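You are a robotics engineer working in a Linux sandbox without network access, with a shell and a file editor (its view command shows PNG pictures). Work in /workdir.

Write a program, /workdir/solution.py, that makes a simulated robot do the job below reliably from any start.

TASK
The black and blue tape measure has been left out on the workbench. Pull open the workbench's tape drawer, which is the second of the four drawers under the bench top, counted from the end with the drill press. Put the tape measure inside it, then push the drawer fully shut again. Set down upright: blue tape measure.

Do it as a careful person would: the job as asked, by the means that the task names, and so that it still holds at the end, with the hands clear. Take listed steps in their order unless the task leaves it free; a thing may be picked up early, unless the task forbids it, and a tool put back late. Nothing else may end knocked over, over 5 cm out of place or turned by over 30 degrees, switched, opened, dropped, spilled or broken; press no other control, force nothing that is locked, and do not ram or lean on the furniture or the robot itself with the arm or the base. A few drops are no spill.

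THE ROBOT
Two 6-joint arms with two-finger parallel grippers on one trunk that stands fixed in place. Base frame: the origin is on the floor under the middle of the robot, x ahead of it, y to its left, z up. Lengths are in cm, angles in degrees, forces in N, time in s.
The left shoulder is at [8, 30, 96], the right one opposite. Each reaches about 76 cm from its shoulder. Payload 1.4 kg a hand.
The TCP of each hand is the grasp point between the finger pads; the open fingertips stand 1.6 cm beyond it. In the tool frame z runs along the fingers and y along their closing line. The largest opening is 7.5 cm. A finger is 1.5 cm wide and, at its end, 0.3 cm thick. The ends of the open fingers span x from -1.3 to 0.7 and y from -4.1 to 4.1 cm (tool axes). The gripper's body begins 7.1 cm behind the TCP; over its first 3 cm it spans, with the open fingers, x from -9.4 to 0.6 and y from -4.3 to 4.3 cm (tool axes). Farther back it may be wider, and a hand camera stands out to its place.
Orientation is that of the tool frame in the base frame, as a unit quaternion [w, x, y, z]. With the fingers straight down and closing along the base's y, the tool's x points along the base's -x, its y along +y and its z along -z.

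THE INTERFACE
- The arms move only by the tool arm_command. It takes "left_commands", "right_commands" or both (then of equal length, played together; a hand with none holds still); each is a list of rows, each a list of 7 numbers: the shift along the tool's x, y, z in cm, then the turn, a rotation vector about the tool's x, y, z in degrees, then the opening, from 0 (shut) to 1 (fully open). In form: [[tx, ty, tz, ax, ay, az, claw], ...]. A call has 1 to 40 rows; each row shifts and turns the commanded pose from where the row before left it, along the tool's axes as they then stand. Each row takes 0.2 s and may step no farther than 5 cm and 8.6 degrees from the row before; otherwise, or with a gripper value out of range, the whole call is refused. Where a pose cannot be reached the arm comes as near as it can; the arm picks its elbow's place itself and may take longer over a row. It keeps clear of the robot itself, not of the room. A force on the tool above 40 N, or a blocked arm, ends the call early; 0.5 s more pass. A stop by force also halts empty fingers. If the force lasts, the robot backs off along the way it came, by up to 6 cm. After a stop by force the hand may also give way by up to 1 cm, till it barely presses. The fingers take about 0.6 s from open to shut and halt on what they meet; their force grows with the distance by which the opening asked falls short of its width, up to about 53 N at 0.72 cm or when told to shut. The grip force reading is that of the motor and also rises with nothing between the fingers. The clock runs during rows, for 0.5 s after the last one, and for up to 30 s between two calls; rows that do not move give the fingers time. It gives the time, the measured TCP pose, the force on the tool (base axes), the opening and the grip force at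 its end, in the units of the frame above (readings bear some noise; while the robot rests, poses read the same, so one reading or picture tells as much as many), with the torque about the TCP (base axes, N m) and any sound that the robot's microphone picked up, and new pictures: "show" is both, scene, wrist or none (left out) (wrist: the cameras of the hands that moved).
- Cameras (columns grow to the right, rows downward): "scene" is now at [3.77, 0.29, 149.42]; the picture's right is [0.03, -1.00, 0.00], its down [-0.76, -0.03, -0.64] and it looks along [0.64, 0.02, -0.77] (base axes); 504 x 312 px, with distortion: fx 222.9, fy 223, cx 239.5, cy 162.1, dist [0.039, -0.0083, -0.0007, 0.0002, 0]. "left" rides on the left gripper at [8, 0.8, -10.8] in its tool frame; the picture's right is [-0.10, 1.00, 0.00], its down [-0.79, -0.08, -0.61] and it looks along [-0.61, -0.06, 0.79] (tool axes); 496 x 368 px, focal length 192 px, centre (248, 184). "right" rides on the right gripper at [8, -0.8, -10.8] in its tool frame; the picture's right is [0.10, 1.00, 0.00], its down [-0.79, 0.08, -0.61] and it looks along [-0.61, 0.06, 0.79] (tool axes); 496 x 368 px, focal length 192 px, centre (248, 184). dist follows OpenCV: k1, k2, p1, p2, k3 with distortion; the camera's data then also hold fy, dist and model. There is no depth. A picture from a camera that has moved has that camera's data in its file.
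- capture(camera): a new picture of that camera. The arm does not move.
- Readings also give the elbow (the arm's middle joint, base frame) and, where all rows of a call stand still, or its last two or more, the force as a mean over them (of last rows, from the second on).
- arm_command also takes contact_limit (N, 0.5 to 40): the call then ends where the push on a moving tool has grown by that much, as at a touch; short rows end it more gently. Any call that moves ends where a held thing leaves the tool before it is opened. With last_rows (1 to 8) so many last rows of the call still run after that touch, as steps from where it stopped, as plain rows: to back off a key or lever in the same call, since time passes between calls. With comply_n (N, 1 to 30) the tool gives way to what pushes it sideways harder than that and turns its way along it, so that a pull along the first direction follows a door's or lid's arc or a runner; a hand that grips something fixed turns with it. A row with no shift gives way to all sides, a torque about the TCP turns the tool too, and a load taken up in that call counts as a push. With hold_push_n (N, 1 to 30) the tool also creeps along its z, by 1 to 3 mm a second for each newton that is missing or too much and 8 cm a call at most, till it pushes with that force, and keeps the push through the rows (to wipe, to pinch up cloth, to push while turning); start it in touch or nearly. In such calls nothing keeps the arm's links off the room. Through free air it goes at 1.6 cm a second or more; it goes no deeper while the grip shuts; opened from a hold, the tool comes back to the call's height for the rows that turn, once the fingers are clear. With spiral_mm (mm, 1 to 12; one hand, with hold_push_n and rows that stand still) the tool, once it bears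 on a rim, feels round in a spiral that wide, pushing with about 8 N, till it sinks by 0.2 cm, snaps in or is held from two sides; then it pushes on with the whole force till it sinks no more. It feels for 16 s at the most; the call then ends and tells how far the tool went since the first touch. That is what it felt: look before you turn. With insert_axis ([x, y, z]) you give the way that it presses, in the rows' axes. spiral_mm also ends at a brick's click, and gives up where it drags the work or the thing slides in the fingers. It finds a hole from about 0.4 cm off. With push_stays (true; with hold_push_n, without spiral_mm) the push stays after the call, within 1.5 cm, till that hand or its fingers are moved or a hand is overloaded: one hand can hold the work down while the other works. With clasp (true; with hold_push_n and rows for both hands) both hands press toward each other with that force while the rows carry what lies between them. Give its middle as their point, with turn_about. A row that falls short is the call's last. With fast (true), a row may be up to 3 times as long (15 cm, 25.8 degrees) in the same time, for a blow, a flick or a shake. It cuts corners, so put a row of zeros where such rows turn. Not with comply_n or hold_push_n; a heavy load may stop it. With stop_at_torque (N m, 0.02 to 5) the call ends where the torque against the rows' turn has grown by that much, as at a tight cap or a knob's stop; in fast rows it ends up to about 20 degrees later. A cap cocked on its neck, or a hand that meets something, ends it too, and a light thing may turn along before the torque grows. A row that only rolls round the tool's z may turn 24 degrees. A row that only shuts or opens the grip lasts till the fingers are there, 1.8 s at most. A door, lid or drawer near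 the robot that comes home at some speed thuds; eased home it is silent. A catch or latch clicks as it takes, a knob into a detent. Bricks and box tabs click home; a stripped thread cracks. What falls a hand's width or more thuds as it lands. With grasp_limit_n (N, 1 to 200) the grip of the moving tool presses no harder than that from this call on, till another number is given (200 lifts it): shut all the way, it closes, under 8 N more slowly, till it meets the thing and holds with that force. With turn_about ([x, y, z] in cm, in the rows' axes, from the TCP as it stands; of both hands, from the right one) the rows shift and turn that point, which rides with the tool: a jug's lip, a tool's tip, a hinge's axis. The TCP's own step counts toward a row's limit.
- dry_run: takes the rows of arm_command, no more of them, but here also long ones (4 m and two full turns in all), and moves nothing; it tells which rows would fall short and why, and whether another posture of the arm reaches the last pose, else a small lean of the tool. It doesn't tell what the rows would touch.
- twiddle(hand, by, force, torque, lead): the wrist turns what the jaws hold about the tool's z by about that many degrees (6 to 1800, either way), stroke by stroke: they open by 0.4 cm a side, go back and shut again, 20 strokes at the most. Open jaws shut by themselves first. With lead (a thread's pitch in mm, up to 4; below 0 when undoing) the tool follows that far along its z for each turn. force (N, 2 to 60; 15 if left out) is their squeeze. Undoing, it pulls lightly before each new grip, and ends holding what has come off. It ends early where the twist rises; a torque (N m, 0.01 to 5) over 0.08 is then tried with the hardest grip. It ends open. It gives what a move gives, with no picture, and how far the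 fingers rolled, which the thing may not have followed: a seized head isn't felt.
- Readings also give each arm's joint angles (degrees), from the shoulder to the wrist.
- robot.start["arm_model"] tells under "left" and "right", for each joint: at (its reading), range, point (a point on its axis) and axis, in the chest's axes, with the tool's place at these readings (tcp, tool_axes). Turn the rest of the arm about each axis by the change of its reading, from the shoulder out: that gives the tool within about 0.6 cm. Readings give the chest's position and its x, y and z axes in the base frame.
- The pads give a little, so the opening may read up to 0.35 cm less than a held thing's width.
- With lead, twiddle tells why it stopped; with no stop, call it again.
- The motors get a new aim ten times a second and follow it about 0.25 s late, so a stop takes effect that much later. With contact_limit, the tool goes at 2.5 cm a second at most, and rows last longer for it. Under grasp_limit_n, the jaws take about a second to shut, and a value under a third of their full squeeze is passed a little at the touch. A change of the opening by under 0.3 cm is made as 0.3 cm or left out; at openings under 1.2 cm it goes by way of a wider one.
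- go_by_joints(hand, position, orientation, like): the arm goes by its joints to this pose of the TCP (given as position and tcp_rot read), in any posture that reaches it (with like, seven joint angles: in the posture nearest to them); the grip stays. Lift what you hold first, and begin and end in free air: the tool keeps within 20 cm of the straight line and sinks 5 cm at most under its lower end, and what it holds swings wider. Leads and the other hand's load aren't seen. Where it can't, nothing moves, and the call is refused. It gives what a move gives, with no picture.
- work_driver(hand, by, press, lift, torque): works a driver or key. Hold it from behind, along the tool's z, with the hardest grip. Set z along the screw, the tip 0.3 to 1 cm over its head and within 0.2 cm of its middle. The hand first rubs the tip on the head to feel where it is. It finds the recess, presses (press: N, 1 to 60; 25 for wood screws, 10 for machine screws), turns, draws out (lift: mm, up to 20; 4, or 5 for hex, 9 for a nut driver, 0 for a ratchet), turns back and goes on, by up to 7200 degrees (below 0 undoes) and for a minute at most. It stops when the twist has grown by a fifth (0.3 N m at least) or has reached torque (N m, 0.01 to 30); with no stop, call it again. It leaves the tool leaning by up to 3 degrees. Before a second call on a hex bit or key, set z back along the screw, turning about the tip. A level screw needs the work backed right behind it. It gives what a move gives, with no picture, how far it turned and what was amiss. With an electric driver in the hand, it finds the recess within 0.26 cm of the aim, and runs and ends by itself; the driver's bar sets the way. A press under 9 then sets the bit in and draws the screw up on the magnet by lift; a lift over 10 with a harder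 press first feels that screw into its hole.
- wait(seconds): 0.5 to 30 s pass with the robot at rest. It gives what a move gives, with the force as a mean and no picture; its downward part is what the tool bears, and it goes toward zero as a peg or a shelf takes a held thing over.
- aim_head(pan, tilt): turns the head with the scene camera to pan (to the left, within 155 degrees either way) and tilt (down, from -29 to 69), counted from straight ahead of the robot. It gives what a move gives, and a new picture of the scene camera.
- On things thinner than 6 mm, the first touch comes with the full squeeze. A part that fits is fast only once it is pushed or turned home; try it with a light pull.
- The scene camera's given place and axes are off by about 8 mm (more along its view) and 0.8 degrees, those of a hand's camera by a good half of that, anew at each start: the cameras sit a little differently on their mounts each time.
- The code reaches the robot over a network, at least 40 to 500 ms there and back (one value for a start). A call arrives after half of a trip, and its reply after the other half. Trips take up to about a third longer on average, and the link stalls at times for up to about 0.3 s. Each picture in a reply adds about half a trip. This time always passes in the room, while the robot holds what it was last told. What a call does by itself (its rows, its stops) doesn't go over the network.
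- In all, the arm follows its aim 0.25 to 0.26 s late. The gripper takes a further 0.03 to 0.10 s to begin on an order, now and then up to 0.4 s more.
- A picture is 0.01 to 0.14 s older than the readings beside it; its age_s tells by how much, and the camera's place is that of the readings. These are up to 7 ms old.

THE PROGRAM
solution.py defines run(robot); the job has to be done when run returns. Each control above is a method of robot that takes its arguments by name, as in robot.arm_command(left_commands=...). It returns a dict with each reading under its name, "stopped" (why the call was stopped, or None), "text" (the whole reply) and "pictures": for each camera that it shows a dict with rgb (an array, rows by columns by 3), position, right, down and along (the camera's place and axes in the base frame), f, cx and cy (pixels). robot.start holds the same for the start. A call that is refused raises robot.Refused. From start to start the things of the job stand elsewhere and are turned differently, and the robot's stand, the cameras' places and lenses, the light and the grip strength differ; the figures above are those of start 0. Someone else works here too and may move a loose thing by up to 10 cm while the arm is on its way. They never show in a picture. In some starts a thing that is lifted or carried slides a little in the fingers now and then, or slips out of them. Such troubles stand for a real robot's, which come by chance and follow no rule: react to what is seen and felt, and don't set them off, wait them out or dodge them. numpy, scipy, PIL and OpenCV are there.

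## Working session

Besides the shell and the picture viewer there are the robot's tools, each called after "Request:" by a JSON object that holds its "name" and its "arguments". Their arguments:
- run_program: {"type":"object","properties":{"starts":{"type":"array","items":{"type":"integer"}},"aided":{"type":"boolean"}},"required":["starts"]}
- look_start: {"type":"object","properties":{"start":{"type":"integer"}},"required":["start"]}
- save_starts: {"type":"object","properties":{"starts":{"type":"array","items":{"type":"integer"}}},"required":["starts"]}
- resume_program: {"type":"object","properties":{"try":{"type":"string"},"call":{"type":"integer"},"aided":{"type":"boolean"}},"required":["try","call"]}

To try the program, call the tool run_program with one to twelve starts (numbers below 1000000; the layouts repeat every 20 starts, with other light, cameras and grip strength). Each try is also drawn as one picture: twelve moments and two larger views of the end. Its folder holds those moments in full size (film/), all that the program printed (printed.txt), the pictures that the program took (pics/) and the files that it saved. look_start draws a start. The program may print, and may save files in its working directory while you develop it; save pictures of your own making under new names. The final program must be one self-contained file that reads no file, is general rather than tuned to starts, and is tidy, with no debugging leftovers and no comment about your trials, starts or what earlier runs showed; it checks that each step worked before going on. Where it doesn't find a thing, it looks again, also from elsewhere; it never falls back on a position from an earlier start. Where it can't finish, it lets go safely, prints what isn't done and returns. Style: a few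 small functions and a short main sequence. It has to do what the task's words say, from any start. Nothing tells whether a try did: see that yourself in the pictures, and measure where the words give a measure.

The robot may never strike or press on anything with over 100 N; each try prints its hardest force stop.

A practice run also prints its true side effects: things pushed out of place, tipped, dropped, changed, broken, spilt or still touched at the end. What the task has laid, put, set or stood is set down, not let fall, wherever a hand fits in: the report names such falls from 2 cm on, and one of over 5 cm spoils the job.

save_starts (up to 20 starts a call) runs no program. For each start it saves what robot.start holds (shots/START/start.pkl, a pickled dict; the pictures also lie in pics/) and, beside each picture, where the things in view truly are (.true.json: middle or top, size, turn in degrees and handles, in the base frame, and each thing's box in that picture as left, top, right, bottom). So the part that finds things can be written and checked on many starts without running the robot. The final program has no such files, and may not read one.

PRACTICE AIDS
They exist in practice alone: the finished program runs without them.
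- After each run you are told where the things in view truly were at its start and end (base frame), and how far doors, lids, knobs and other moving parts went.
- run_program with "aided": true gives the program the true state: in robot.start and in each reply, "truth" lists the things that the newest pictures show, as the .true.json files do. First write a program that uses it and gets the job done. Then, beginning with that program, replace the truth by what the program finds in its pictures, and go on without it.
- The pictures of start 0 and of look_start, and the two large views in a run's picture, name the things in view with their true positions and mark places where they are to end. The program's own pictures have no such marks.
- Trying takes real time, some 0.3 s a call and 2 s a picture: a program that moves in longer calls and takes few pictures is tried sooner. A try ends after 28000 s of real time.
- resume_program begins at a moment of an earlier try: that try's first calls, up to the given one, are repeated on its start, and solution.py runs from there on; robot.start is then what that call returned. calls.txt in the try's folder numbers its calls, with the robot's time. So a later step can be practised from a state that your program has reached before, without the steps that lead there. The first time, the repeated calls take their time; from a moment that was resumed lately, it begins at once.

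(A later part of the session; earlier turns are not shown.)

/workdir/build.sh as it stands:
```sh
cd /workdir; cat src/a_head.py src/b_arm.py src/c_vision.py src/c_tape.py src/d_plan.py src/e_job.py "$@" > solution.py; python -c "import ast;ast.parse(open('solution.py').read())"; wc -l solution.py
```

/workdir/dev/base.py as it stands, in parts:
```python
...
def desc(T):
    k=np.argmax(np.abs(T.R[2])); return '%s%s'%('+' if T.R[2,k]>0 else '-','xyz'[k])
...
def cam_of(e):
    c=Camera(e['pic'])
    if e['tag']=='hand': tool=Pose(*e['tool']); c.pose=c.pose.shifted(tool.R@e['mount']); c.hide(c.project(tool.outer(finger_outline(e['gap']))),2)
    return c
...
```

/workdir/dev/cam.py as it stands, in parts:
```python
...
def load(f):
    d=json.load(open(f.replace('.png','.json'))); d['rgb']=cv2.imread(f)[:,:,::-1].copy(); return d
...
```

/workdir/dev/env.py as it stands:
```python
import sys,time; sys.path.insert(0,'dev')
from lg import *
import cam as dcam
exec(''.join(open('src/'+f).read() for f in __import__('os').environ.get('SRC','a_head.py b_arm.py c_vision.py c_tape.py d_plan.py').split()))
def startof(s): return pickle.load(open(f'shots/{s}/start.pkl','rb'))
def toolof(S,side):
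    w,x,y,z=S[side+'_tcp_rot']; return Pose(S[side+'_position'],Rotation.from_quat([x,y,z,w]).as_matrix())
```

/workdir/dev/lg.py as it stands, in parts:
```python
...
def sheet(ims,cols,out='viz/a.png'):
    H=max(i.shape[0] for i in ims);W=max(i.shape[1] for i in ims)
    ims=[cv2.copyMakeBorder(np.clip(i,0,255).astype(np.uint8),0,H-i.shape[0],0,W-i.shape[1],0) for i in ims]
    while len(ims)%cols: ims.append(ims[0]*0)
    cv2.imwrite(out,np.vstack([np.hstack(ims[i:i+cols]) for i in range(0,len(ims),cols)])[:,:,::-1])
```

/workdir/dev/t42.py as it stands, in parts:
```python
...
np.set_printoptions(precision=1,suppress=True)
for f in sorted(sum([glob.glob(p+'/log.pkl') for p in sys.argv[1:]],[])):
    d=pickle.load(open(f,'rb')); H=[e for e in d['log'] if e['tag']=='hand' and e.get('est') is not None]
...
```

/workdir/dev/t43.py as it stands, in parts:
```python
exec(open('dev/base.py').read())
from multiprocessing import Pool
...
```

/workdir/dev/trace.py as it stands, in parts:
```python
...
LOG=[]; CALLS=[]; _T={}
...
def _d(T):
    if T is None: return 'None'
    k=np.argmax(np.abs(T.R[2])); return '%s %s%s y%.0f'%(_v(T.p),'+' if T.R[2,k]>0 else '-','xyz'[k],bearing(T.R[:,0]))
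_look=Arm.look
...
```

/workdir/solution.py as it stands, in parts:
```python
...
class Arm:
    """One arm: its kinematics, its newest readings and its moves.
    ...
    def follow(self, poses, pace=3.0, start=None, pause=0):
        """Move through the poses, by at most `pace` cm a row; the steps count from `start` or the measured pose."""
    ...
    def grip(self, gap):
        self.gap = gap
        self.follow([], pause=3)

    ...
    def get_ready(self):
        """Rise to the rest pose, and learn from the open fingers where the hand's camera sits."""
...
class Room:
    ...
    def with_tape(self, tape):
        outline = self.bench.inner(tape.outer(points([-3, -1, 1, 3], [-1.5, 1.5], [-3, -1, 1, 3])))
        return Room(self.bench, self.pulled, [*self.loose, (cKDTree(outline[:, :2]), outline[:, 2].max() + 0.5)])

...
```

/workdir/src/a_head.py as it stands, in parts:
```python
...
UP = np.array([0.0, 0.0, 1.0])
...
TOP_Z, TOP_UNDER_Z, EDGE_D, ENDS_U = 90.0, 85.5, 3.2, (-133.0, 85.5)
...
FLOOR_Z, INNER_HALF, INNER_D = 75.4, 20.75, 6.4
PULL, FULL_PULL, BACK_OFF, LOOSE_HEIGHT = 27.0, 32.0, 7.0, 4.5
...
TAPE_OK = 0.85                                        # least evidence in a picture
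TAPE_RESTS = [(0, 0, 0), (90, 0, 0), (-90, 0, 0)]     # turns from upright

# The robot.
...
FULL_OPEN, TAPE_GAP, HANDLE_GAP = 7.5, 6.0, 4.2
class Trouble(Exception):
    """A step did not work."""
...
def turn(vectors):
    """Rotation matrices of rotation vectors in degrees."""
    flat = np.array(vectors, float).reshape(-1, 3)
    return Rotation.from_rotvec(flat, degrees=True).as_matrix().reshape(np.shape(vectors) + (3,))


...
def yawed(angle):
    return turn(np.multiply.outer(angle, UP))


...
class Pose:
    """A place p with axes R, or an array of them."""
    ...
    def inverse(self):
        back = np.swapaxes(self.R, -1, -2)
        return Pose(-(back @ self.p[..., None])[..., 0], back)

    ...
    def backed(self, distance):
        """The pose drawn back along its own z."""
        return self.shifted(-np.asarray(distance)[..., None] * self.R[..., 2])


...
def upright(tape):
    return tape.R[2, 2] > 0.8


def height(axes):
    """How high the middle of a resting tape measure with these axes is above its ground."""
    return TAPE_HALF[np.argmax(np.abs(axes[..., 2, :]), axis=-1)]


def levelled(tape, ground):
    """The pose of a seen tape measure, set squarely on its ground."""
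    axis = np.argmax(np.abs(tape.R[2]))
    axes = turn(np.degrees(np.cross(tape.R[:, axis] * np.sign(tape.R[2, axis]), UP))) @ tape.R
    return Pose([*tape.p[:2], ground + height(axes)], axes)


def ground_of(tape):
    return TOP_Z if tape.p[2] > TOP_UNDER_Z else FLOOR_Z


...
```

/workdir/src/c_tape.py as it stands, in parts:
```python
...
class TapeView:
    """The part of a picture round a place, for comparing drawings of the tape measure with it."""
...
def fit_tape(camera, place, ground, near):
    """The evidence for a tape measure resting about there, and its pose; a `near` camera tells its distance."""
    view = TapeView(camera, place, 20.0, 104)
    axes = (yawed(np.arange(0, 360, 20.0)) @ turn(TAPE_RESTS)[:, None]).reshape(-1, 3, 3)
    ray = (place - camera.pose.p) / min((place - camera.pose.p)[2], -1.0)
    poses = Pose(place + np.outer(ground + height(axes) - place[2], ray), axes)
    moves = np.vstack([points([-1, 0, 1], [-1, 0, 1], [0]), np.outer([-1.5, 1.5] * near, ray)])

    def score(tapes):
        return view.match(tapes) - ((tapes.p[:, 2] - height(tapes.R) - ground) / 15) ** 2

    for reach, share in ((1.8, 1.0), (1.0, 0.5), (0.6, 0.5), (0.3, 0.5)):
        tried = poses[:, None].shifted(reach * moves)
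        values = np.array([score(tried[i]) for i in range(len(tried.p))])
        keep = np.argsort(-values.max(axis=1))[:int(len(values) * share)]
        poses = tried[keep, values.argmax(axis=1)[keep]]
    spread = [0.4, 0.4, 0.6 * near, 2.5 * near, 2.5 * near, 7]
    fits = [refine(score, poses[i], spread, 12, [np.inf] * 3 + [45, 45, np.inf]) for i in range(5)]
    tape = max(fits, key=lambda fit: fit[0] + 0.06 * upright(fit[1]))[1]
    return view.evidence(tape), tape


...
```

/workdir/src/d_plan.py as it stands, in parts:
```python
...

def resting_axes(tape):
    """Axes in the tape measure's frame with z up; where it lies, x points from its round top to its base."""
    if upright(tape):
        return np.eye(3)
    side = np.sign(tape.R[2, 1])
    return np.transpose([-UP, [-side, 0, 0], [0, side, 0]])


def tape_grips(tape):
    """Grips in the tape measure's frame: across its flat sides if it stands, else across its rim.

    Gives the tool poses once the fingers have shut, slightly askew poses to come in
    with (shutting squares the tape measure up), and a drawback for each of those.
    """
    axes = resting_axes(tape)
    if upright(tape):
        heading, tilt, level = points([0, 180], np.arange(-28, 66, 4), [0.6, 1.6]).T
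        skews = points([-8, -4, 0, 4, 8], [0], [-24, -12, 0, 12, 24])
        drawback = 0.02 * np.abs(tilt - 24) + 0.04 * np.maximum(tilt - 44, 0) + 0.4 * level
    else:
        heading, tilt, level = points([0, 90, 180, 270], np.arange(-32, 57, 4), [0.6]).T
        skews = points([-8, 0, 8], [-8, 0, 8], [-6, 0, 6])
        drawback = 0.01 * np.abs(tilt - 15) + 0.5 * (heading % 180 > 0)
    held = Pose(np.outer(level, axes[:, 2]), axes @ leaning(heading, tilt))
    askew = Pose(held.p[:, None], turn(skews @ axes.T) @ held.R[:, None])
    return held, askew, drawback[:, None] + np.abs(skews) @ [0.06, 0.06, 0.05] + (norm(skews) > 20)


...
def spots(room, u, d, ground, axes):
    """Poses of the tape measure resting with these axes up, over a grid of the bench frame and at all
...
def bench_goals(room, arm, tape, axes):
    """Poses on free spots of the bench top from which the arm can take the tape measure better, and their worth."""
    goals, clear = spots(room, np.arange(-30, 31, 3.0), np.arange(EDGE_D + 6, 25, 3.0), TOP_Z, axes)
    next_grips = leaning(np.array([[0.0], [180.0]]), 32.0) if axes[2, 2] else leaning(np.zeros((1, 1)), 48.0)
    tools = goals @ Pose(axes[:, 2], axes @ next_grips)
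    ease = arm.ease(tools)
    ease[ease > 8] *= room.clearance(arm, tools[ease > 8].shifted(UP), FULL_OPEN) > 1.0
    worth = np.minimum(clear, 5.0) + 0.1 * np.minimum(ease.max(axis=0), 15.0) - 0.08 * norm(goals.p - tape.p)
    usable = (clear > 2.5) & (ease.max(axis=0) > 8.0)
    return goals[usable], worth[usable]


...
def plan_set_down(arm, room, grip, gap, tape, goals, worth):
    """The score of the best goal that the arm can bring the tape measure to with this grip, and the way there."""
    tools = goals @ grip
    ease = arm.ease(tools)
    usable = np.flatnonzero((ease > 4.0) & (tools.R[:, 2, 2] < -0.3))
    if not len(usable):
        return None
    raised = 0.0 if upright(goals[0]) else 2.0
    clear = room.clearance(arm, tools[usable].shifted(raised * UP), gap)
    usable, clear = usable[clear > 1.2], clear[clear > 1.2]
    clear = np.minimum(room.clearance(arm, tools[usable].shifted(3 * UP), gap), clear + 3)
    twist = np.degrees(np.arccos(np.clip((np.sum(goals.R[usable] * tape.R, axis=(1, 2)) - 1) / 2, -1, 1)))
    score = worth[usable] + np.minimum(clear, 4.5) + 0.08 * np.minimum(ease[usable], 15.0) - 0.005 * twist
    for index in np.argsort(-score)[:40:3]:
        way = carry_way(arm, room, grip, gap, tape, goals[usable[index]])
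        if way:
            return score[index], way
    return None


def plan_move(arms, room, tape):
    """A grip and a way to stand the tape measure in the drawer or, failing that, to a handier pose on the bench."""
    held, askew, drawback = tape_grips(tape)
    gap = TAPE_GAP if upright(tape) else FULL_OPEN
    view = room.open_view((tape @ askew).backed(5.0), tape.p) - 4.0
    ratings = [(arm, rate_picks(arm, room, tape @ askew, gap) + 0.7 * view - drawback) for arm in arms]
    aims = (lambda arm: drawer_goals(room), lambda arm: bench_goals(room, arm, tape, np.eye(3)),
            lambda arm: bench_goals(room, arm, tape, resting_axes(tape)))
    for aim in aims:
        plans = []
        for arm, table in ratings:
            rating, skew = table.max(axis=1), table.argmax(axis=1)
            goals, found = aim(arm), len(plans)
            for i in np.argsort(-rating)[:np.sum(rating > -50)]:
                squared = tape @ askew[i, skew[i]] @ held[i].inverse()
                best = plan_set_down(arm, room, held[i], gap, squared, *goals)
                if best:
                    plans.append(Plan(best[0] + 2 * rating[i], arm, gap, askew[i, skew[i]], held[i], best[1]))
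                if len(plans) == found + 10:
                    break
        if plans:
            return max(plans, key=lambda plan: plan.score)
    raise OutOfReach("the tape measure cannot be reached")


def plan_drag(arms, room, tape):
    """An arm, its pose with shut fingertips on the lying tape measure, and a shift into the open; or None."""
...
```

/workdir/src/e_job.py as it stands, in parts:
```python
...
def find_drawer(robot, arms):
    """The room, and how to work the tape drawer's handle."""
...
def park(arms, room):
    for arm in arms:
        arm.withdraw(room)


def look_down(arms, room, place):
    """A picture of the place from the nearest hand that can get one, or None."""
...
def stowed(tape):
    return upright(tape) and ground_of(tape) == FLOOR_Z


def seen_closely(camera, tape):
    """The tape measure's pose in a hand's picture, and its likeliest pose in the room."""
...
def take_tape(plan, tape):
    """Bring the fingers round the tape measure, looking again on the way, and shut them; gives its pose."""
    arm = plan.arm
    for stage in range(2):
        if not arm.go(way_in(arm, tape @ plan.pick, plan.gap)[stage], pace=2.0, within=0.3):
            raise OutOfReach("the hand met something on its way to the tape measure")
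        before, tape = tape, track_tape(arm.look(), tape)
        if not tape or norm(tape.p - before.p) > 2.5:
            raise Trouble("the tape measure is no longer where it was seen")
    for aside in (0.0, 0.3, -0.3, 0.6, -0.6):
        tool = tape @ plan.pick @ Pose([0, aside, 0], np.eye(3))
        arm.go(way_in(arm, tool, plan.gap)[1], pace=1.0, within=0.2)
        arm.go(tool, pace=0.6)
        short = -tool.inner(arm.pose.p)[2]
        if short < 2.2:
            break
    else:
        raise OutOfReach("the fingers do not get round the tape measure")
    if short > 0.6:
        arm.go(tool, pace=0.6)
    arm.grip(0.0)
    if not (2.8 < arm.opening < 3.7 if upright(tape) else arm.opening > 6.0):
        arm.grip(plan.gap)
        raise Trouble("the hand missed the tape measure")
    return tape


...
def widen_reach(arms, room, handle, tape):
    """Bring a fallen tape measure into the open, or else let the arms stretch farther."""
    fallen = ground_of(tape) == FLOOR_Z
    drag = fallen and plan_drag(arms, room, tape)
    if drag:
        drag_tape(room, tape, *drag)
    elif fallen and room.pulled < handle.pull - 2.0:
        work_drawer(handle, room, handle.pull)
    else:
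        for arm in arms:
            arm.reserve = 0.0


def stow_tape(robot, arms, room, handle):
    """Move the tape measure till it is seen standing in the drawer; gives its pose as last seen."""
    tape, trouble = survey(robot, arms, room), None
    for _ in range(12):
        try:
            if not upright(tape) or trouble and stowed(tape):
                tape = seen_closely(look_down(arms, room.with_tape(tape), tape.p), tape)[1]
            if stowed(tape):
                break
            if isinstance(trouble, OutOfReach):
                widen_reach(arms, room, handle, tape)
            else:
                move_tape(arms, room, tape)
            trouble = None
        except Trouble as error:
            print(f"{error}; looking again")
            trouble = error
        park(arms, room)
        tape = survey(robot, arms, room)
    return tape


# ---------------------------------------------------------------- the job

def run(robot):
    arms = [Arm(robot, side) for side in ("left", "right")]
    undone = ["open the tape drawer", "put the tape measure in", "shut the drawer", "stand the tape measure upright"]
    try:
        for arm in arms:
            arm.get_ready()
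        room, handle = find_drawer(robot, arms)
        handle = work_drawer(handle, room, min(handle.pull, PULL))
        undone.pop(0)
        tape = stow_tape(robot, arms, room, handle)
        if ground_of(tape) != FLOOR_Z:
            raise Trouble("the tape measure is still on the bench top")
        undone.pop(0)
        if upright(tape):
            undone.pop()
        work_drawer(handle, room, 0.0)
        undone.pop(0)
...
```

View /workdir/runs/029_start3/film.png

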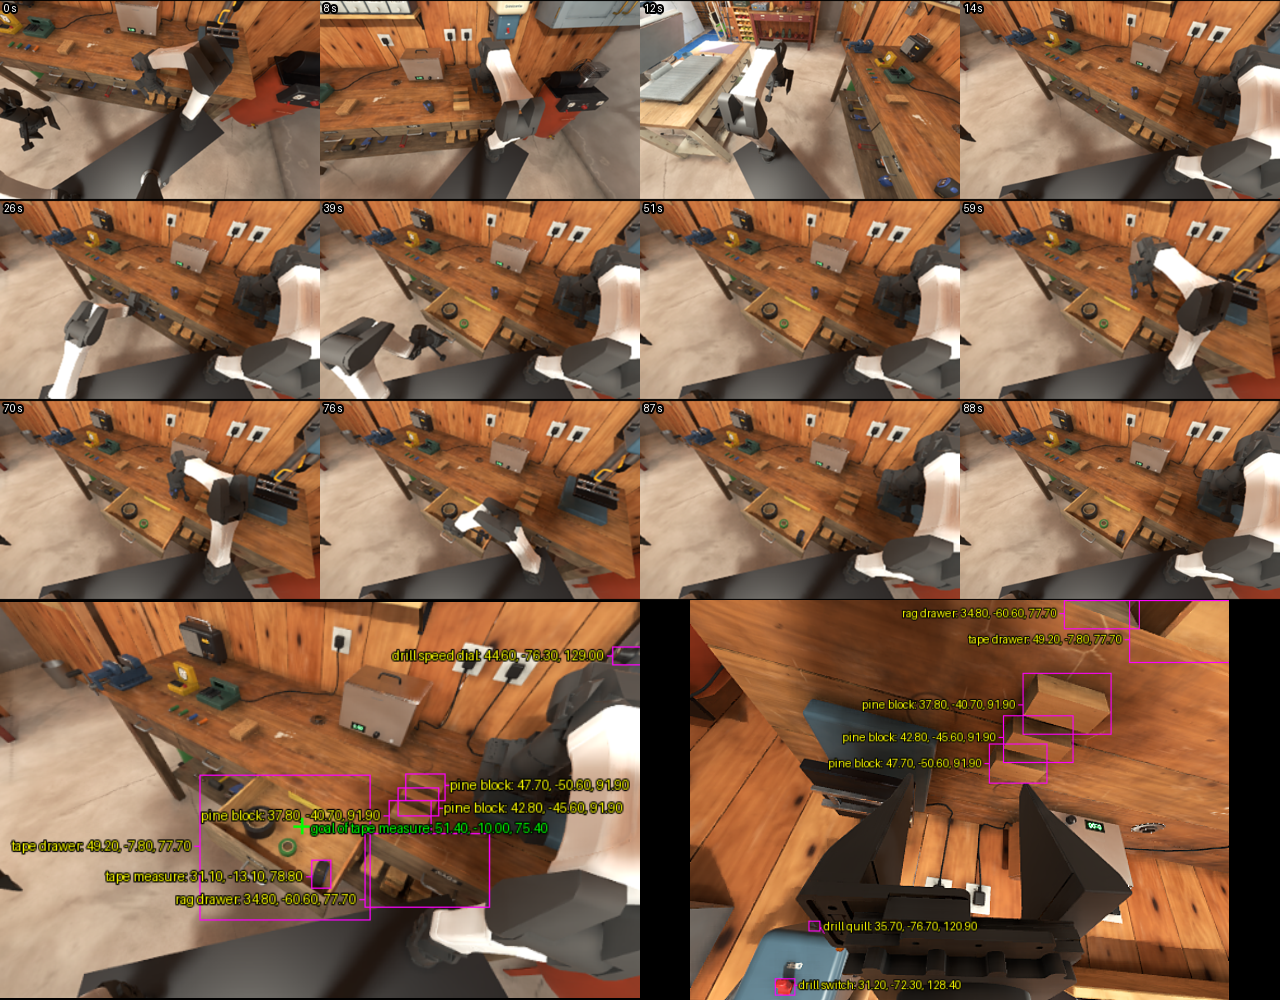

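```bash
cd /workdir; cp -r src src_v4; python - <<'E'
def sub(f,*pairs):
    s=open(f).read()
    for a,b in pairs:
        assert s.count(a)==1,(f,a,s.count(a)); s=s.replace(a,b)
    open(f,'w').write(s)
sub('src/a_head.py',
 ("TAPE_RESTS = [(0, 0, 0), (90, 0, 0), (-90, 0, 0)]     # turns from upright",
  "TAPE_RESTS = [(0, 0, 0), (90, 0, 0), (-90, 0, 0)]     # turns from upright\nTAPE_ENDS = [(0, 95, 0), (0, -95, 0)]                 # rests that only a close picture tells from upright"),
 ("def height(axes):",'''def on_side(tape):
    return abs(tape.R[2, 1]) > 0.7


def height(axes):'''))
sub('src/c_tape.py',("turn(TAPE_RESTS)[:, None]","turn(TAPE_RESTS + near * TAPE_ENDS)[:, None]"))
s=open('src/d_plan.py').read()
old=s[s.index('def resting_axes'):s.index('def tape_grips')]
sub('src/d_plan.py',(old,'''def resting_axes(tape):
    """Axes in the tape measure's frame with z up; unless it is upright, x points from its round top to its base."""
    return np.eye(3) if upright(tape) else np.transpose([-UP, np.cross(UP, tape.R[2]), tape.R[2]])


'''),
 ("across its flat sides if it stands, else across its rim.","across its flat sides, or across its rim if it lies on one."),
 ("    axes = resting_axes(tape)\n    if upright(tape):","    axes = resting_axes(tape)\n    if not on_side(tape):"),
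 ("if axes[2, 2] else","if axes[2, 2] > 0.8 else"),
 ("raised = 0.0 if upright(goals[0]) else 2.0","raised = 2.0 * on_side(goals[0])"),
 ("gap = TAPE_GAP if upright(tape) else FULL_OPEN","gap = FULL_OPEN if on_side(tape) else TAPE_GAP"))
s=open('src/e_job.py').read()
old=s[s.index('def stow_tape('):]
sub('src/e_job.py',
 ("(2.8 < arm.opening < 3.7 if upright(tape) else arm.opening > 6.0)","(arm.opening > 6.0 if on_side(tape) else 2.8 < arm.opening < 3.7)"),
 ("drag = fallen and plan_drag(arms, room, tape)","drag = fallen and on_side(tape) and plan_drag(arms, room, tape)"),
 ("        if short < 2.2:\n            break\n","        if short < 2.2:\n            break\n        arm.follow([tool.backed(5.5)], pace=1.5, start=tool)\n"),
 (old,'''def stow_tape(robot, arms, room, handle):
    """Move the tape measure till it is seen in the drawer; tells whether it stands upright there."""
    tape, doubt, stuck = survey(robot, arms, room), False, False
    for _ in range(12):
        try:
            if not upright(tape) or doubt and stowed(tape):
                tape = seen_closely(look_down(arms, room.with_tape(tape), tape.p), tape)[1]
            if stowed(tape):
                return True
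            if stuck:
                widen_reach(arms, room, handle, tape)
            else:
                move_tape(arms, room, tape)
            doubt, stuck = stuck, False
        except Trouble as trouble:
            print(f"{trouble}; looking again")
            doubt, stuck = True, isinstance(trouble, OutOfReach)
        park(arms, room)
        tape = survey(robot, arms, room)
    if ground_of(tape) != FLOOR_Z:
        raise Trouble("the tape measure is still on the bench top")
    return stowed(tape) and not doubt


# ---------------------------------------------------------------- the job

def run(robot):
    arms = [Arm(robot, side) for side in ("left", "right")]
    undone = ["open the tape drawer", "put the tape measure in", "shut the drawer", "stand the tape measure upright"]
    try:
        for arm in arms:
            arm.get_ready()
        room, handle = find_drawer(robot, arms)
        handle = work_drawer(handle, room, min(handle.pull, PULL))
        undone.pop(0)
        if stow_tape(robot, arms, room, handle):
            undone.pop()
        undone.pop(0)
        work_drawer(handle, room, 0.0)
        undone.pop(0)
    except (Trouble, robot.Refused) as trouble:
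        print(f"Stopped, because {trouble}.")
    print(f"Not done: {', '.join(undone)}." if undone else "Done: the tape measure stands in the shut drawer.")
'''))
E
cat > dev/end.py <<'E'

# ---- development harness (aided runs only): the first move stands the tape measure on one of its ends
_mt=move_tape; _N=[0]; _rng=np.random.default_rng()
def move_tape(arms,room,tape):
    global drawer_goals
    _N[0]+=1
    if _N[0]>1: return _mt(arms,room,tape)
    keep=drawer_goals; ends=[90,-90] if _rng.random()<.5 else [-90,90]; top=_rng.random()<.3
    for a in ends:
        def drawer_goals(room):
            g,c=spots(room,np.arange(-16,17,2.0),np.arange(INNER_D+5-room.pulled,0,2.0),FLOOR_Z,turn([0,a,0]).T)
            if top: g,c=spots(room,np.arange(0,20,2.0),np.arange(9,18,2.0),TOP_Z,turn([0,a,0]).T)
            return g[c>1.5],_rng.uniform(0,4,(c>1.5).sum())
        p=plan_move(arms,room,tape)
        if not upright(p.way[-1]@p.grip.inverse()): break
    try: _mt(arms,room,tape)
    finally: drawer_goals=keep
    raise Trouble('ON END %d'%a)
_sv=survey
def survey(robot,arms,room):
    r=_sv(robot,arms,room); t=next((t for t in LOG[-1]['truth'] or [] if t['name']=='tape measure'),None)
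    if t: print('  true',t['centre'],t['yaw'],t['tilt'])
    return r
_wd=work_drawer
def work_drawer(h,room,goal):
    print("DRAWER",goal); return _wd(h,room,goal) if goal else h
E
sed -i "s/'%s %s%s y%.0f'%(_v(T.p),'+' if T.R\[2,k\]>0 else '-','xyz'\[k\],bearing(T.R\[:,0\]))/'%s %s%s y%.0f'%(_v(T.p),'+' if T.R[2,k]>0 else '-','xyz'[k],bearing(T.R[:,0 if k else 2]))/" dev/trace.py
sh build.sh dev/trace.py dev/end.py; python - <<'E'
exec(open('/workdir/solution.py').read().split('# ---- development tracing')[0])
for r in TAPE_RESTS+TAPE_ENDS:
    T=levelled(Pose([0,0,80],yawed(33.)@turn(r)),75.4); a=resting_axes(T); print(r,T.p,np.linalg.det(a).round(3),(T.R@a)[2].round(2),a[:,1].round(2))
E
```

```text
1344 solution.py
(0, 0, 0) [ 0.    0.   78.75] 1.0 [0. 0. 1.] [0. 1. 0.]
(90, 0, 0) [ 0.  0. 77.] 1.0 [0. 0. 1.] [-1.  0.  0.]
(-90, 0, 0) [ 0.  0. 77.] 1.0 [0. 0. 1.] [ 1. -0.  0.]
(0, 95, 0) [ 0.  0. 79.] 1.0 [0. 0. 1.] [ 0. -1.  0.]
(0, -95, 0) [ 0.  0. 79.] 1.0 [0. 0. 1.] [-0.  1.  0.]
```

Request:
{"name": "run_program", "arguments": {"starts": [3,10,12,18,15,0], "aided": true}}

```text
start 3: the program ran to its end; ended at 222 s after 115 calls; force stops 0; side effects: none; picture: runs/030_start3/film.png
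truly, at the start (base frame, cm): tape drawer middle [68.4, -27.0, 77.7], slid to 0.0 (shut 0.0, open 33.0); tape measure middle [52.7, -26.5, 93.3], turned 176.0 degrees; pine block middle [37.8, -40.7, 91.9], turned -135.0 degrees; pine block middle [42.8, -45.6, 91.9], turned -135.0 degrees; pine block middle [47.7, -50.6, 91.9], turned -135.0 degrees; rag drawer middle [34.8, -60.6, 77.7], slid to 0.0 (shut 0.0, open 33.0)
truly, at the end (base frame, cm): tape drawer middle [49.3, -8.0, 77.7], slid to 26.91 (shut 0.0, open 33.0); tape measure middle [39.8, -13.0, 78.7], turned 169.0 degrees; tape drawer compartment top [51.5, -10.1, 75.4], turned -135.0 degrees; pine block middle [37.8, -40.7, 91.9], turned -135.0 degrees; chuck guard middle [32.6, -65.1, 117.5], turned to 100.0 degrees (shut 0.0, open 100.0); pine block middle [42.8, -45.6, 91.9], turned -135.0 degrees; pine block middle [47.7, -50.6, 91.9], turned -135.0 degrees; drill chuck middle [35.7, -76.7, 116.1], turned to 0.0 degrees (shut 0.0, open 360.0); drill quill middle [35.7, -76.7, 120.9], slid to -0.0 (shut 0.0, open 5.5); rag drawer middle [34.8, -60.6, 77.7], slid to 0.0 (shut 0.0, open 33.0); drill speed dial middle [44.6, -76.3, 129.0], turned to -0.0 degrees (shut 0.0, open 120.0)
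truly, parts that move: tape drawer slides from 0 (shut) to 330 (open) mm: 0 at the start, 0 to 269.2 on the way, 269.1 at the end; rag drawer slides from 0 (shut) to 330 (open) mm: 0 at the start, 0 to 0 on the way, 0 at the end; chuck guard turns from 0 (shut) to 100 (open) degrees: 100 at the start, 100 to 100 on the way, 100 at the end; drill chuck turns from 0 (shut) to 360 (open) degrees: 0 at the start, 0 to 0 on the way, 0 at the end; drill quill slides from 0 (shut) to 55 (open) mm: -0 at the start, -0 to -0 on the way, -0 at the end; drill speed dial turns from 0 (shut) to 120 (open) degrees: -0 at the start, -0 to -0 on the way, -0 at the end; drill switch turns from 0 (shut) to 50 (open) degrees: -0 at the start, -0 to -0 on the way, -0 at the end; ultrasonic bath timer knob turns from 0 (shut) to 270 (open) degrees: 0 at the start, 0 to 0 on the way, 0 at the end
DRAWER 27.0
S [52.2,-26.1,93.3] +z y179 b[11.,10.6,93.3]
  true [52.7, -26.5, 93.3] 176.0 1
P right 6.7 tilt64 goal [40.1,-15.2,79.] +x y134 b[12.,-5.6,79.]
P right 6.2 tilt64 goal [40.1,-15.2,79.] +x y134 b[12.,-5.6,79.]
F 1.99 [52.,-26.7,92.5] +z y172
T 1.54 [1.4,-0.,-0.8]
T 1.69 [0.3,-0.1,0.1]
grip 3.18
down [40.7,-15.1,78.7]
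ON END -90; looking again
S [40.7,-14.,78.8] +z y-46 b[10.7,-6.1,78.8]
  true [39.9, -13.8, 78.8] 140.0 101
F 1.76 [40.,-14.7,77.7] +x y133
P right 13.5 tilt20 goal [52.6,-27.9,93.4] +z y134 b[12.,12.2,93.4]
F 1.55 [40.2,-15.2,78.9] +x y136
T 1.40 [0.3,0.2,-0.]
T 1.20 [0.3,0.1,0.1]
grip 3.18
down [52.3,-26.9,92.4]
S [52.5,-27.3,93.3] +z y132 b[11.6,11.7,93.3]
  true [53.1, -27.9, 93.3] 134.0 1
P right 15.6 tilt24 goal [38.7,-13.8,78.8] +z y164 b[12.,-7.6,78.8]
F 1.96 [52.8,-28.2,92.] +z y130
T 1.97 [-0.2,0.2,1.]
T 1.97 [0.1,0.1,0.1]
grip 3.18
down [39.8,-13.5,79.1]
S [39.6,-12.7,78.8] +z y-180 b[10.7,-7.7,78.8]
  true [39.8, -13.0, 78.7] 169.0 1
DRAWER 0.0
Done: the tape measure stands in the shut drawer.

start 10: the program ran to its end; ended at 221 s after 115 calls; force stops 0; side effects: none; picture: runs/030_start10/film.png
truly, at the start (base frame, cm): tape drawer middle [71.9, -23.5, 77.7], slid to 0.0 (shut 0.0, open 33.0); tape measure middle [52.7, -25.5, 93.3], turned -71.0 degrees; pine block middle [41.4, -37.1, 91.9], turned -135.0 degrees; pine block middle [46.3, -42.1, 91.9], turned -135.0 degrees; pine block middle [51.3, -47.0, 91.9], turned -135.0 degrees; rag drawer middle [38.3, -57.0, 77.7], slid to 0.0 (shut 0.0, open 33.0)
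truly, at the end (base frame, cm): tape drawer middle [53.6, -5.1, 77.7], slid to 25.94 (shut 0.0, open 33.0); tape measure middle [47.5, -12.4, 78.7], turned 163.0 degrees; tape drawer compartment top [55.7, -7.3, 75.4], turned -135.0 degrees; pine block middle [41.4, -37.1, 91.9], turned -135.0 degrees; pine block middle [46.3, -42.1, 91.9], turned -135.0 degrees; pine block middle [51.3, -47.0, 91.9], turned -135.0 degrees; drill quill middle [39.2, -73.2, 120.9], slid to -0.0 (shut 0.0, open 5.5); rag drawer middle [38.3, -57.0, 77.7], slid to 0.0 (shut 0.0, open 33.0); drill speed dial middle [48.1, -72.8, 129.0], turned to 0.0 degrees (shut 0.0, open 120.0)
truly, parts that move: tape drawer slides from 0 (shut) to 330 (open) mm: 0 at the start, 0 to 259.4 on the way, 259.4 at the end; rag drawer slides from 0 (shut) to 330 (open) mm: 0 at the start, 0 to 0 on the way, 0 at the end; chuck guard turns from 0 (shut) to 100 (open) degrees: 100 at the start, 100 to 100 on the way, 100 at the end; drill chuck turns from 0 (shut) to 360 (open) degrees: 0 at the start, 0 to 0 on the way, 0 at the end; drill switch turns from 0 (shut) to 50 (open) degrees: -0 at the start, -0 to -0 on the way, -0 at the end; drill quill slides from 0 (shut) to 55 (open) mm: -0 at the start, -0 to -0 on the way, -0 at the end; drill speed dial turns from 0 (shut) to 120 (open) degrees: 0 at the start, 0 to 0 on the way, 0 at the end; ultrasonic bath timer knob turns from 0 (shut) to 270 (open) degrees: 0 at the start, 0 to 0 on the way, 0 at the end
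DRAWER 27.0
S [52.2,-26.6,93.3] +z y-74 b[15.4,10.7,93.3]
  true [52.7, -25.5, 93.3] -71.0 1
P right 10.5 tilt41 goal [50.6,-25.9,93.6] +x y120 b[16.,9.,93.6]
P right 10.2 tilt41 goal [54.8,-21.6,93.6] +x y120 b[10.,9.,93.6]
F 1.96 [53.3,-24.6,94.1] +z y-71
T 1.24 [-0.3,-1.8,0.5]
T 1.31 [-0.2,0.4,-0.4]
grip 3.16
down [55.1,-21.4,93.9]
ON END -90; looking again
S [55.7,-23.,93.3] +z y-65 b[10.4,10.6,93.3]
  true [55.6, -21.5, 93.4] 124.0 101
P right 13.5 tilt29 goal [42.4,-12.,78.8] +z y-15 b[12.,-6.7,78.8]
F 2.02 [56.3,-21.1,94.5] +x y122
P right 16.3 tilt28 goal [57.8,-23.2,93.4] +z y150 b[9.,12.2,93.4]
F 1.61 [54.9,-20.5,93.3] -x y123
T 1.58 [0.1,-0.1,0.]
T 1.57 [0.1,-0.6,-0.2]
grip 3.16
down [58.,-22.9,95.3]
S [58.2,-23.9,93.3] +z y142 b[9.2,13.,93.3]
  true [58.8, -23.1, 93.3] 148.0 1
P right 13.3 tilt40 goal [45.2,-12.,78.8] +z y165 b[10.,-4.7,78.8]
F 2.05 [59.,-22.4,94.5] +z y143
T 1.96 [-0.4,0.3,-0.2]
T 1.97 [-0.1,-0.6,0.1]
grip 3.16
down [46.5,-11.6,80.2]
S [46.6,-13.,78.8] +z y152 b[9.7,-2.9,78.8]
  true [47.5, -12.4, 78.7] 163.0 1
DRAWER 0.0
Done: the tape measure stands in the shut drawer.

start 12: the program ran to its end; ended at 913 s after 303 calls; force stops 0; side effects: tape measure tipped; picture: runs/030_start12/film.png
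truly, at the start (base frame, cm): tape drawer middle [75.4, -19.9, 77.7], slid to 0.0 (shut 0.0, open 33.0); tape measure middle [52.7, -28.2, 93.3], turned 142.0 degrees; pine block middle [44.9, -33.6, 91.9], turned -135.0 degrees; pine block middle [49.9, -38.5, 91.9], turned -135.0 degrees; pine block middle [54.8, -43.5, 91.9], turned -135.0 degrees; rag drawer middle [41.8, -53.5, 77.7], slid to 0.0 (shut 0.0, open 33.0)
truly, at the end (base frame, cm): tape drawer middle [53.3, 2.2, 77.7], slid to 31.32 (shut 0.0, open 33.0); tape measure middle [43.7, -6.7, 78.8], turned 137.0 degrees; tape drawer compartment top [55.5, 0.0, 75.4], turned -135.0 degrees; chuck guard middle [39.6, -58.0, 117.5], turned to 100.0 degrees (shut 0.0, open 100.0); pine block middle [44.9, -33.6, 91.9], turned -135.0 degrees; pine block middle [49.9, -38.5, 91.9], turned -135.0 degrees; pine block middle [54.8, -43.5, 91.9], turned -135.0 degrees; rag drawer middle [41.8, -53.5, 77.7], slid to 0.0 (shut 0.0, open 33.0)
truly, parts that move: tape drawer slides from 0 (shut) to 330 (open) mm: 0 at the start, 0 to 313.2 on the way, 313.2 at the end; rag drawer slides from 0 (shut) to 330 (open) mm: 0 at the start, 0 to 0 on the way, 0 at the end; chuck guard turns from 0 (shut) to 100 (open) degrees: 100 at the start, 100 to 100 on the way, 100 at the end; drill switch turns from 0 (shut) to 50 (open) degrees: -0 at the start, -0 to -0 on the way, -0 at the end; drill speed dial turns from 0 (shut) to 120 (open) degrees: 0 at the start, 0 to 0 on the way, 0 at the end; drill feed handle turns from 0 (shut) to 100 (open) degrees: -0 at the start, -0 to -0 on the way, -0 at the end; ultrasonic bath timer knob turns from 0 (shut) to 270 (open) degrees: 0 at the start, 0 to 0 on the way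, 0 at the end; drill chuck turns from 0 (shut) to 360 (open) degrees: 0 at the start, 0 to 0 on the way, 0 at the end

the pictures do not agree on the tape measure's pose; looking again
S [43.5,-7.2,78.8] +z y-46 b[12.9,-8.8,78.7]
  true [43.7, -6.7, 78.8] 137.0 101
F 1.78 [44.9,-6.1,77.3] -x y140
P right 12.6 tilt20 goal [54.7,-25.7,93.4] +z y-45 b[18.,12.2,93.4]
F 1.36 [43.8,-5.8,79.6] +z y138
P left 17.4 tilt24 goal [45.8,-5.3,78.7] +z y135 b[10.,-8.6,78.7]
F 1.91 [43.8,-8.,80.2] +x y133
P right 14.2 tilt24 goal [54.7,-25.7,93.4] +z y135 b[18.,12.2,93.4]
F 1.32 [43.8,-5.6,79.1] +z y137
P left 17.5 tilt24 goal [45.8,-5.3,78.7] +z y135 b[10.,-8.6,78.7]
F 1.92 [44.,-8.3,80.] +x y134
the pictures do not agree on the tape measure's pose; looking again
S [43.5,-7.2,78.8] +z y-46 b[12.9,-8.8,78.7]
  true [43.7, -6.7, 78.8] 137.0 101
F 1.78 [45.,-6.,77.6] +x y138
P right 12.7 tilt28 goal [56.8,-23.6,93.4] +z y165 b[15.,12.2,93.4]
F 1.29 [44.4,-5.9,79.] -x y-39
P right 10.9 tilt4 goal [52.6,-23.6,93.6] -x y120 b[18.,9.2,93.6]
F 1.89 [44.6,-6.9,78.4] +x y138
P right 12.5 tilt28 goal [56.8,-23.6,93.4] +z y165 b[15.,12.2,93.4]
F 1.31 [43.9,-5.5,79.] +z y141
P left 17.2 tilt24 goal [45.8,-5.3,78.7] +z y135 b[10.,-8.6,78.7]
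F 1.87 [44.,-8.3,79.9] +x y136
the pictures do not agree on the tape measure's pose; looking again
S [43.5,-7.2,78.8] +z y-46 b[13.,-8.8,78.7]
  true [43.7, -6.7, 78.8] 137.0 101
F 1.76 [44.8,-6.1,77.5] -x y140
P right 12.4 tilt20 goal [54.7,-25.7,93.4] +z y-45 b[18.,12.2,93.4]
F 1.33 [43.8,-5.7,79.3] +z y138
P left 17.4 tilt24 goal [45.8,-5.3,78.7] +z y135 b[10.,-8.6,78.7]
F 1.93 [44.,-8.3,79.9] +x y134
P right 14.2 tilt24 goal [54.7,-25.7,93.4] +z y135 b[18.,12.2,93.4]
F 1.38 [43.8,-5.6,79.3] +z y137
P left 17.4 tilt24 goal [45.8,-5.3,78.7] +z y135 b[10.,-8.6,78.7]
F 1.88 [43.8,-8.1,80.1] +x y134
the pictures do not agree on the tape measure's pose; looking again
S [43.5,-7.2,78.8] +z y-46 b[12.9,-8.8,78.7]
  true [43.7, -6.7, 78.8] 137.0 101
F 1.78 [44.9,-6.1,77.7] +x y137
P right 12.9 tilt28 goal [56.8,-23.6,93.4] +z y165 b[15.,12.2,93.4]
F 1.31 [44.3,-5.8,79.1] -x y-39
P right 10.9 tilt4 goal [52.6,-23.6,93.6] -x y120 b[18.,9.2,93.6]
F 1.89 [44.5,-6.8,78.6] +x y139
P right 12.6 tilt20 goal [54.7,-25.7,93.4] +z y135 b[18.,12.2,93.4]
F 1.29 [43.8,-5.8,79.4] +z y138
P left 17.4 tilt24 goal [45.8,-5.3,78.7] +z y135 b[10.,-8.6,78.7]
F 1.92 [43.8,-8.,80.2] +x y134
the pictures do not agree on the tape measure's pose; looking again
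S [43.5,-7.2,78.8] +z y-46 b[12.9,-8.8,78.7]
  true [43.7, -6.7, 78.8] 137.0 101
DRAWER 0.0
Not done: stand the tape measure upright.

start 18: the program ran to its end; ended at 141 s after 80 calls; force stops 0; side effects: none; picture: runs/030_start18/film.png
truly, at the start (base frame, cm): tape drawer middle [71.9, -30.5, 77.7], slid to 0.0 (shut 0.0, open 33.0); tape measure middle [51.5, -31.8, 93.3], turned -48.0 degrees; pine block middle [41.4, -44.2, 91.9], turned -135.0 degrees; pine block middle [46.3, -49.1, 91.9], turned -135.0 degrees; pine block middle [51.3, -54.1, 91.9], turned -135.0 degrees; rag drawer middle [38.3, -64.1, 77.7], slid to 0.0 (shut 0.0, open 33.0)
truly, at the end (base frame, cm): tape drawer middle [53.2, -11.9, 77.7], slid to 26.37 (shut 0.0, open 33.0); tape measure middle [41.5, -17.6, 78.7], turned -15.0 degrees; tape drawer compartment top [55.4, -14.1, 75.4], turned -135.0 degrees; pine block middle [41.4, -44.2, 91.9], turned -135.0 degrees; pine block middle [46.3, -49.1, 91.9], turned -135.0 degrees; chuck guard middle [36.1, -68.6, 117.5], turned to 100.0 degrees (shut 0.0, open 100.0); pine block middle [51.3, -54.1, 91.9], turned -135.0 degrees; rag drawer middle [38.3, -64.1, 77.7], slid to 0.0 (shut 0.0, open 33.0); drill chuck middle [39.2, -80.3, 116.1], turned to 0.0 degrees (shut 0.0, open 360.0); drill quill middle [39.2, -80.3, 120.9], slid to -0.0 (shut 0.0, open 5.5)
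truly, parts that move: tape drawer slides from 0 (shut) to 330 (open) mm: 0 at the start, 0 to 263.7 on the way, 263.7 at the end; rag drawer slides from 0 (shut) to 330 (open) mm: 0 at the start, 0 to 0 on the way, 0 at the end; chuck guard turns from 0 (shut) to 100 (open) degrees: 100 at the start, 100 to 100 on the way, 100 at the end; drill switch turns from 0 (shut) to 50 (open) degrees: -0 at the start, -0 to -0 on the way, -0 at the end; drill chuck turns from 0 (shut) to 360 (open) degrees: 0 at the start, 0 to 0 on the way, 0 at the end; drill quill slides from 0 (shut) to 55 (open) mm: -0 at the start, -0 to -0 on the way, -0 at the end; ultrasonic bath timer knob turns from 0 (shut) to 270 (open) degrees: 0 at the start, 0 to 0 on the way, 0 at the end; ultrasonic bath power button slides from 0 (shut) to 2 (open) mm: -0 at the start, -0 to -0 on the way, -0 at the end
DRAWER 27.0
S [50.7,-32.2,93.3] +z y-53 b[15.3,9.,93.3]
  true [51.5, -31.8, 93.3] -48.0 1
P right 19.4 tilt24 goal [53.1,-34.3,93.3] +z y-61 b[15.,12.2,93.3]
P right 19.4 tilt24 goal [53.1,-34.3,93.3] +z y-61 b[15.,12.2,93.3]
P right 19.4 tilt24 goal [53.1,-34.3,93.3] +z y-61 b[15.,12.2,93.3]
F 1.87 [51.7,-31.6,94.4] +z y-48
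T 2.01 [-0.2,0.1,-0.]
T 1.99 [-0.1,0.,-0.3]
grip 3.20
down [51.8,-34.2,95.3]
ON END 90; looking again
S [50.4,-34.9,93.3] +z y-64 b[17.4,10.8,93.3]
  true [51.4, -34.5, 93.3] -60.0 1
P right 15.4 tilt20 goal [40.6,-17.2,78.8] +z y-16 b[12.,-8.7,78.8]
F 1.96 [51.5,-34.2,94.4] +z y-61
T 1.94 [-0.,0.,0.2]
T 1.96 [-0.1,-0.1,-0.3]
grip 3.16
down [41.3,-16.9,81.5]
S [40.9,-17.8,78.8] +z y-5 b[12.2,-8.1,78.8]
  true [41.5, -17.6, 78.7] -15.0 1
DRAWER 0.0
Done: the tape measure stands in the shut drawer.

start 15: the program ran to its end; ended at 129 s after 71 calls; force stops 0; side effects: none; picture: runs/030_start15/film.png
truly, at the start (base frame, cm): tape drawer middle [75.4, -19.9, 77.7], slid to 0.0 (shut 0.0, open 33.0); tape measure middle [58.7, -19.1, 93.3], turned -45.0 degrees; pine block middle [44.9, -33.6, 91.9], turned -135.0 degrees; pine block middle [49.9, -38.5, 91.9], turned -135.0 degrees; pine block middle [54.8, -43.5, 91.9], turned -135.0 degrees; rag drawer middle [41.8, -53.5, 77.7], slid to 0.0 (shut 0.0, open 33.0)
truly, at the end (base frame, cm): tape drawer middle [56.7, -1.2, 77.7], slid to 26.49 (shut 0.0, open 33.0); tape measure middle [51.3, -9.8, 78.7], turned -40.0 degrees; tape drawer compartment top [58.9, -3.4, 75.4], turned -135.0 degrees; chuck guard middle [39.6, -58.0, 117.5], turned to 100.0 degrees (shut 0.0, open 100.0); pine block middle [44.9, -33.6, 91.9], turned -135.0 degrees; pine block middle [49.9, -38.5, 91.9], turned -135.0 degrees; drill chuck middle [42.8, -69.7, 116.1], turned to 0.0 degrees (shut 0.0, open 360.0); pine block middle [54.8, -43.5, 91.9], turned -135.0 degrees; drill quill middle [42.8, -69.7, 120.9], slid to -0.0 (shut 0.0, open 5.5); rag drawer middle [41.8, -53.5, 77.7], slid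 to 0.0 (shut 0.0, open 33.0)
truly, parts that move: tape drawer slides from 0 (shut) to 330 (open) mm: 0 at the start, 0 to 264.9 on the way, 264.9 at the end; rag drawer slides from 0 (shut) to 330 (open) mm: 0 at the start, 0 to 0 on the way, 0 at the end; chuck guard turns from 0 (shut) to 100 (open) degrees: 100 at the start, 100 to 100 on the way, 100 at the end; drill chuck turns from 0 (shut) to 360 (open) degrees: 0 at the start, 0 to 0 on the way, 0 at the end; drill switch turns from 0 (shut) to 50 (open) degrees: -0 at the start, -0 to -0 on the way, -0 at the end; drill quill slides from 0 (shut) to 55 (open) mm: -0 at the start, -0 to -0 on the way, -0 at the end; drill speed dial turns from 0 (shut) to 120 (open) degrees: -0 at the start, -0 to -0 on the way, -0 at the end; ultrasonic bath timer knob turns from 0 (shut) to 270 (open) degrees: 0 at the start, 0 to 0 on the way, 0 at the end
DRAWER 27.0
S [58.9,-19.1,93.3] +z y-44 b[11.2,10.6,93.3]
  true [58.7, -19.1, 93.3] -45.0 1
P right 18.3 tilt40 goal [59.4,-20.8,93.3] +z y-15 b[12.,12.2,93.3]
P right 18.3 tilt40 goal [59.4,-20.8,93.3] +z y-15 b[12.,12.2,93.3]
P right 18.3 tilt40 goal [59.4,-20.8,93.3] +z y-15 b[12.,12.2,93.3]
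F 2.03 [59.4,-18.8,94.7] +x y-46
P right 13.3 tilt44 goal [48.4,-10.,79.] +x y-30 b[12.,-3.2,79.]
F 1.89 [59.2,-18.6,94.7] +z y-46
P right 18.1 tilt44 goal [59.4,-20.8,93.3] +z y-15 b[12.,12.2,93.3]
F 1.97 [58.9,-18.6,94.9] +x y-46
P right 13.6 tilt44 goal [49.8,-8.5,79.] +x y-45 b[10.,-3.2,79.]
F 1.93 [59.,-18.7,95.] +x y-47
T 1.98 [-0.4,0.6,0.1]
T 1.89 [0.1,-0.3,-0.1]
grip 3.15
down [50.6,-8.7,81.2]
ON END -90; looking again
S [51.3,-9.7,78.8] +z y-39 b[9.8,-1.4,78.7]
  true [51.3, -9.8, 78.7] -40.0 1
F 1.81 [52.5,-8.9,79.] +z y-42
DRAWER 0.0
Done: the tape measure stands in the shut drawer.

start 0: the program ran to its end; ended at 258 s after 120 calls; force stops 0; side effects: none; picture: runs/030_start0/film.png
truly, at the start (base frame, cm): tape drawer middle [71.9, -23.5, 77.7], slid to 0.0 (shut 0.0, open 33.0); tape measure middle [51.4, -29.0, 93.3], turned -180.0 degrees; pine block middle [41.4, -37.1, 91.9], turned -135.0 degrees; pine block middle [46.3, -42.1, 91.9], turned -135.0 degrees; pine block middle [51.3, -47.0, 91.9], turned -135.0 degrees; rag drawer middle [38.3, -57.0, 77.7], slid to 0.0 (shut 0.0, open 33.0)
truly, at the end (base frame, cm): tape drawer middle [52.8, -4.4, 77.7], slid to 26.95 (shut 0.0, open 33.0); tape measure middle [44.7, -12.2, 78.7], turned 137.0 degrees; tape drawer compartment top [55.0, -6.6, 75.4], turned -135.0 degrees; chuck guard middle [36.1, -61.5, 117.5], turned to 100.0 degrees (shut 0.0, open 100.0); pine block middle [41.4, -37.1, 91.9], turned -135.0 degrees; pine block middle [46.3, -42.1, 91.9], turned -135.0 degrees; pine block middle [51.3, -47.0, 91.9], turned -135.0 degrees; drill chuck middle [39.2, -73.2, 116.1], turned to 0.0 degrees (shut 0.0, open 360.0); drill quill middle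 [39.2, -73.2, 120.9], slid to -0.0 (shut 0.0, open 5.5); rag drawer middle [38.3, -57.0, 77.7], slid to 0.0 (shut 0.0, open 33.0)
truly, parts that move: tape drawer slides from 0 (shut) to 330 (open) mm: 0 at the start, 0 to 269.5 on the way, 269.5 at the end; rag drawer slides from 0 (shut) to 330 (open) mm: 0 at the start, 0 to 0 on the way, 0 at the end; chuck guard turns from 0 (shut) to 100 (open) degrees: 100 at the start, 100 to 100 on the way, 100 at the end; drill chuck turns from 0 (shut) to 360 (open) degrees: 0 at the start, 0 to 0 on the way, 0 at the end; drill quill slides from 0 (shut) to 55 (open) mm: -0 at the start, -0 to -0 on the way, -0 at the end; drill switch turns from 0 (shut) to 50 (open) degrees: -0 at the start, -0 to -0 on the way, -0 at the end; drill speed dial turns from 0 (shut) to 120 (open) degrees: -0 at the start, -0 to -0 on the way, -0 at the end; ultrasonic bath timer knob turns from 0 (shut) to 270 (open) degrees: 0 at the start, 0 to 0 on the way, 0 at the end
DRAWER 27.0
S [50.9,-28.5,93.3] +z y-177 b[18.6,11.5,93.3]
  true [51.4, -29.0, 93.3] -180.0 1
P right 8.2 tilt60 goal [43.6,-11.6,79.] +x y134 b[12.,-5.7,79.]
P right 7.1 tilt60 goal [43.6,-11.6,79.] +x y134 b[12.,-5.7,79.]
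F 1.81 [52.5,-28.8,92.7] +z y173
T 1.35 [-0.7,-0.4,1.3]
T 1.61 [-0.3,-0.1,-0.1]
grip 3.19
down [44.3,-11.4,79.4]
ON END -90; looking again
S [45.6,-11.6,78.8] +z y-45 b[10.6,-4.3,78.8]
  true [44.8, -11.5, 78.8] 140.0 101
F 1.78 [45.2,-10.5,78.5] +x y132
P right 13.3 tilt22 goal [56.1,-24.4,93.4] +z y134 b[12.,12.2,93.4]
F 1.23 [44.,-11.,78.3] -x y135
T 1.20 [-0.2,-0.2,0.2]
T 1.07 [0.1,-0.3,-0.1]
grip 3.19
down [55.7,-23.2,94.4]
S [56.2,-23.5,93.3] +z y132 b[11.3,11.6,93.3]
  true [56.6, -24.0, 93.3] 133.0 1
P right 15.2 tilt28 goal [43.6,-11.6,78.8] +z y134 b[12.,-5.7,78.8]
F 1.94 [57.3,-24.,93.3] +z y128
T 1.87 [-0.6,0.1,0.4]
T 1.83 [-0.3,0.,0.2]
grip 3.16
down [44.5,-11.6,80.2]
S [44.6,-11.4,78.8] +z y136 b[11.2,-5.1,78.8]
  true [44.7, -12.2, 78.7] 137.0 1
DRAWER 0.0
Done: the tape measure stands in the shut drawer.
```

```bash
cd /workdir; cat > dev/hv2.py <<'E'
exec(open('dev/base.py').read())
ims=[]
for r in sys.argv[1:]:
    r,*k=r.split(':'); E=[e for e in pickle.load(open(r+'/log.pkl','rb'))['log'] if e.get('est') is not None and e['tag']=='hand']
    for e in ([E[int(i)] for i in k[0].split(',')] if k else E):
        T=Pose(*e['est']); c=cam_of(e); V=TapeView(c,T.p,12,210); t=tr(e,'tape measure')
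        im=np.ascontiguousarray(cv2.warpAffine(255*(e['pic']['rgb']/255)**.55,np.column_stack([np.eye(2),-V.corner])*V.zoom,V.size,flags=cv2.INTER_CUBIC).clip(0,255)[::-1,::-1])
        cv2.putText(im,'%s %s'%(desc(T),t and t['tilt']),(2,14),0,.5,(0,255,0)); ims.append(im)
sheet(ims,6)
E
sh build.sh; python dev/hv2.py runs/030_start15:0,1,2,3,4,6 runs/030_start3:0,3,4,5,6,7 runs/030_start10:3,4,5,6,7,8 runs/030_start12:0,3,4,5,6,7 runs/030_start0:0,3,4,5,6,7
```

```text
1274 solution.py
```

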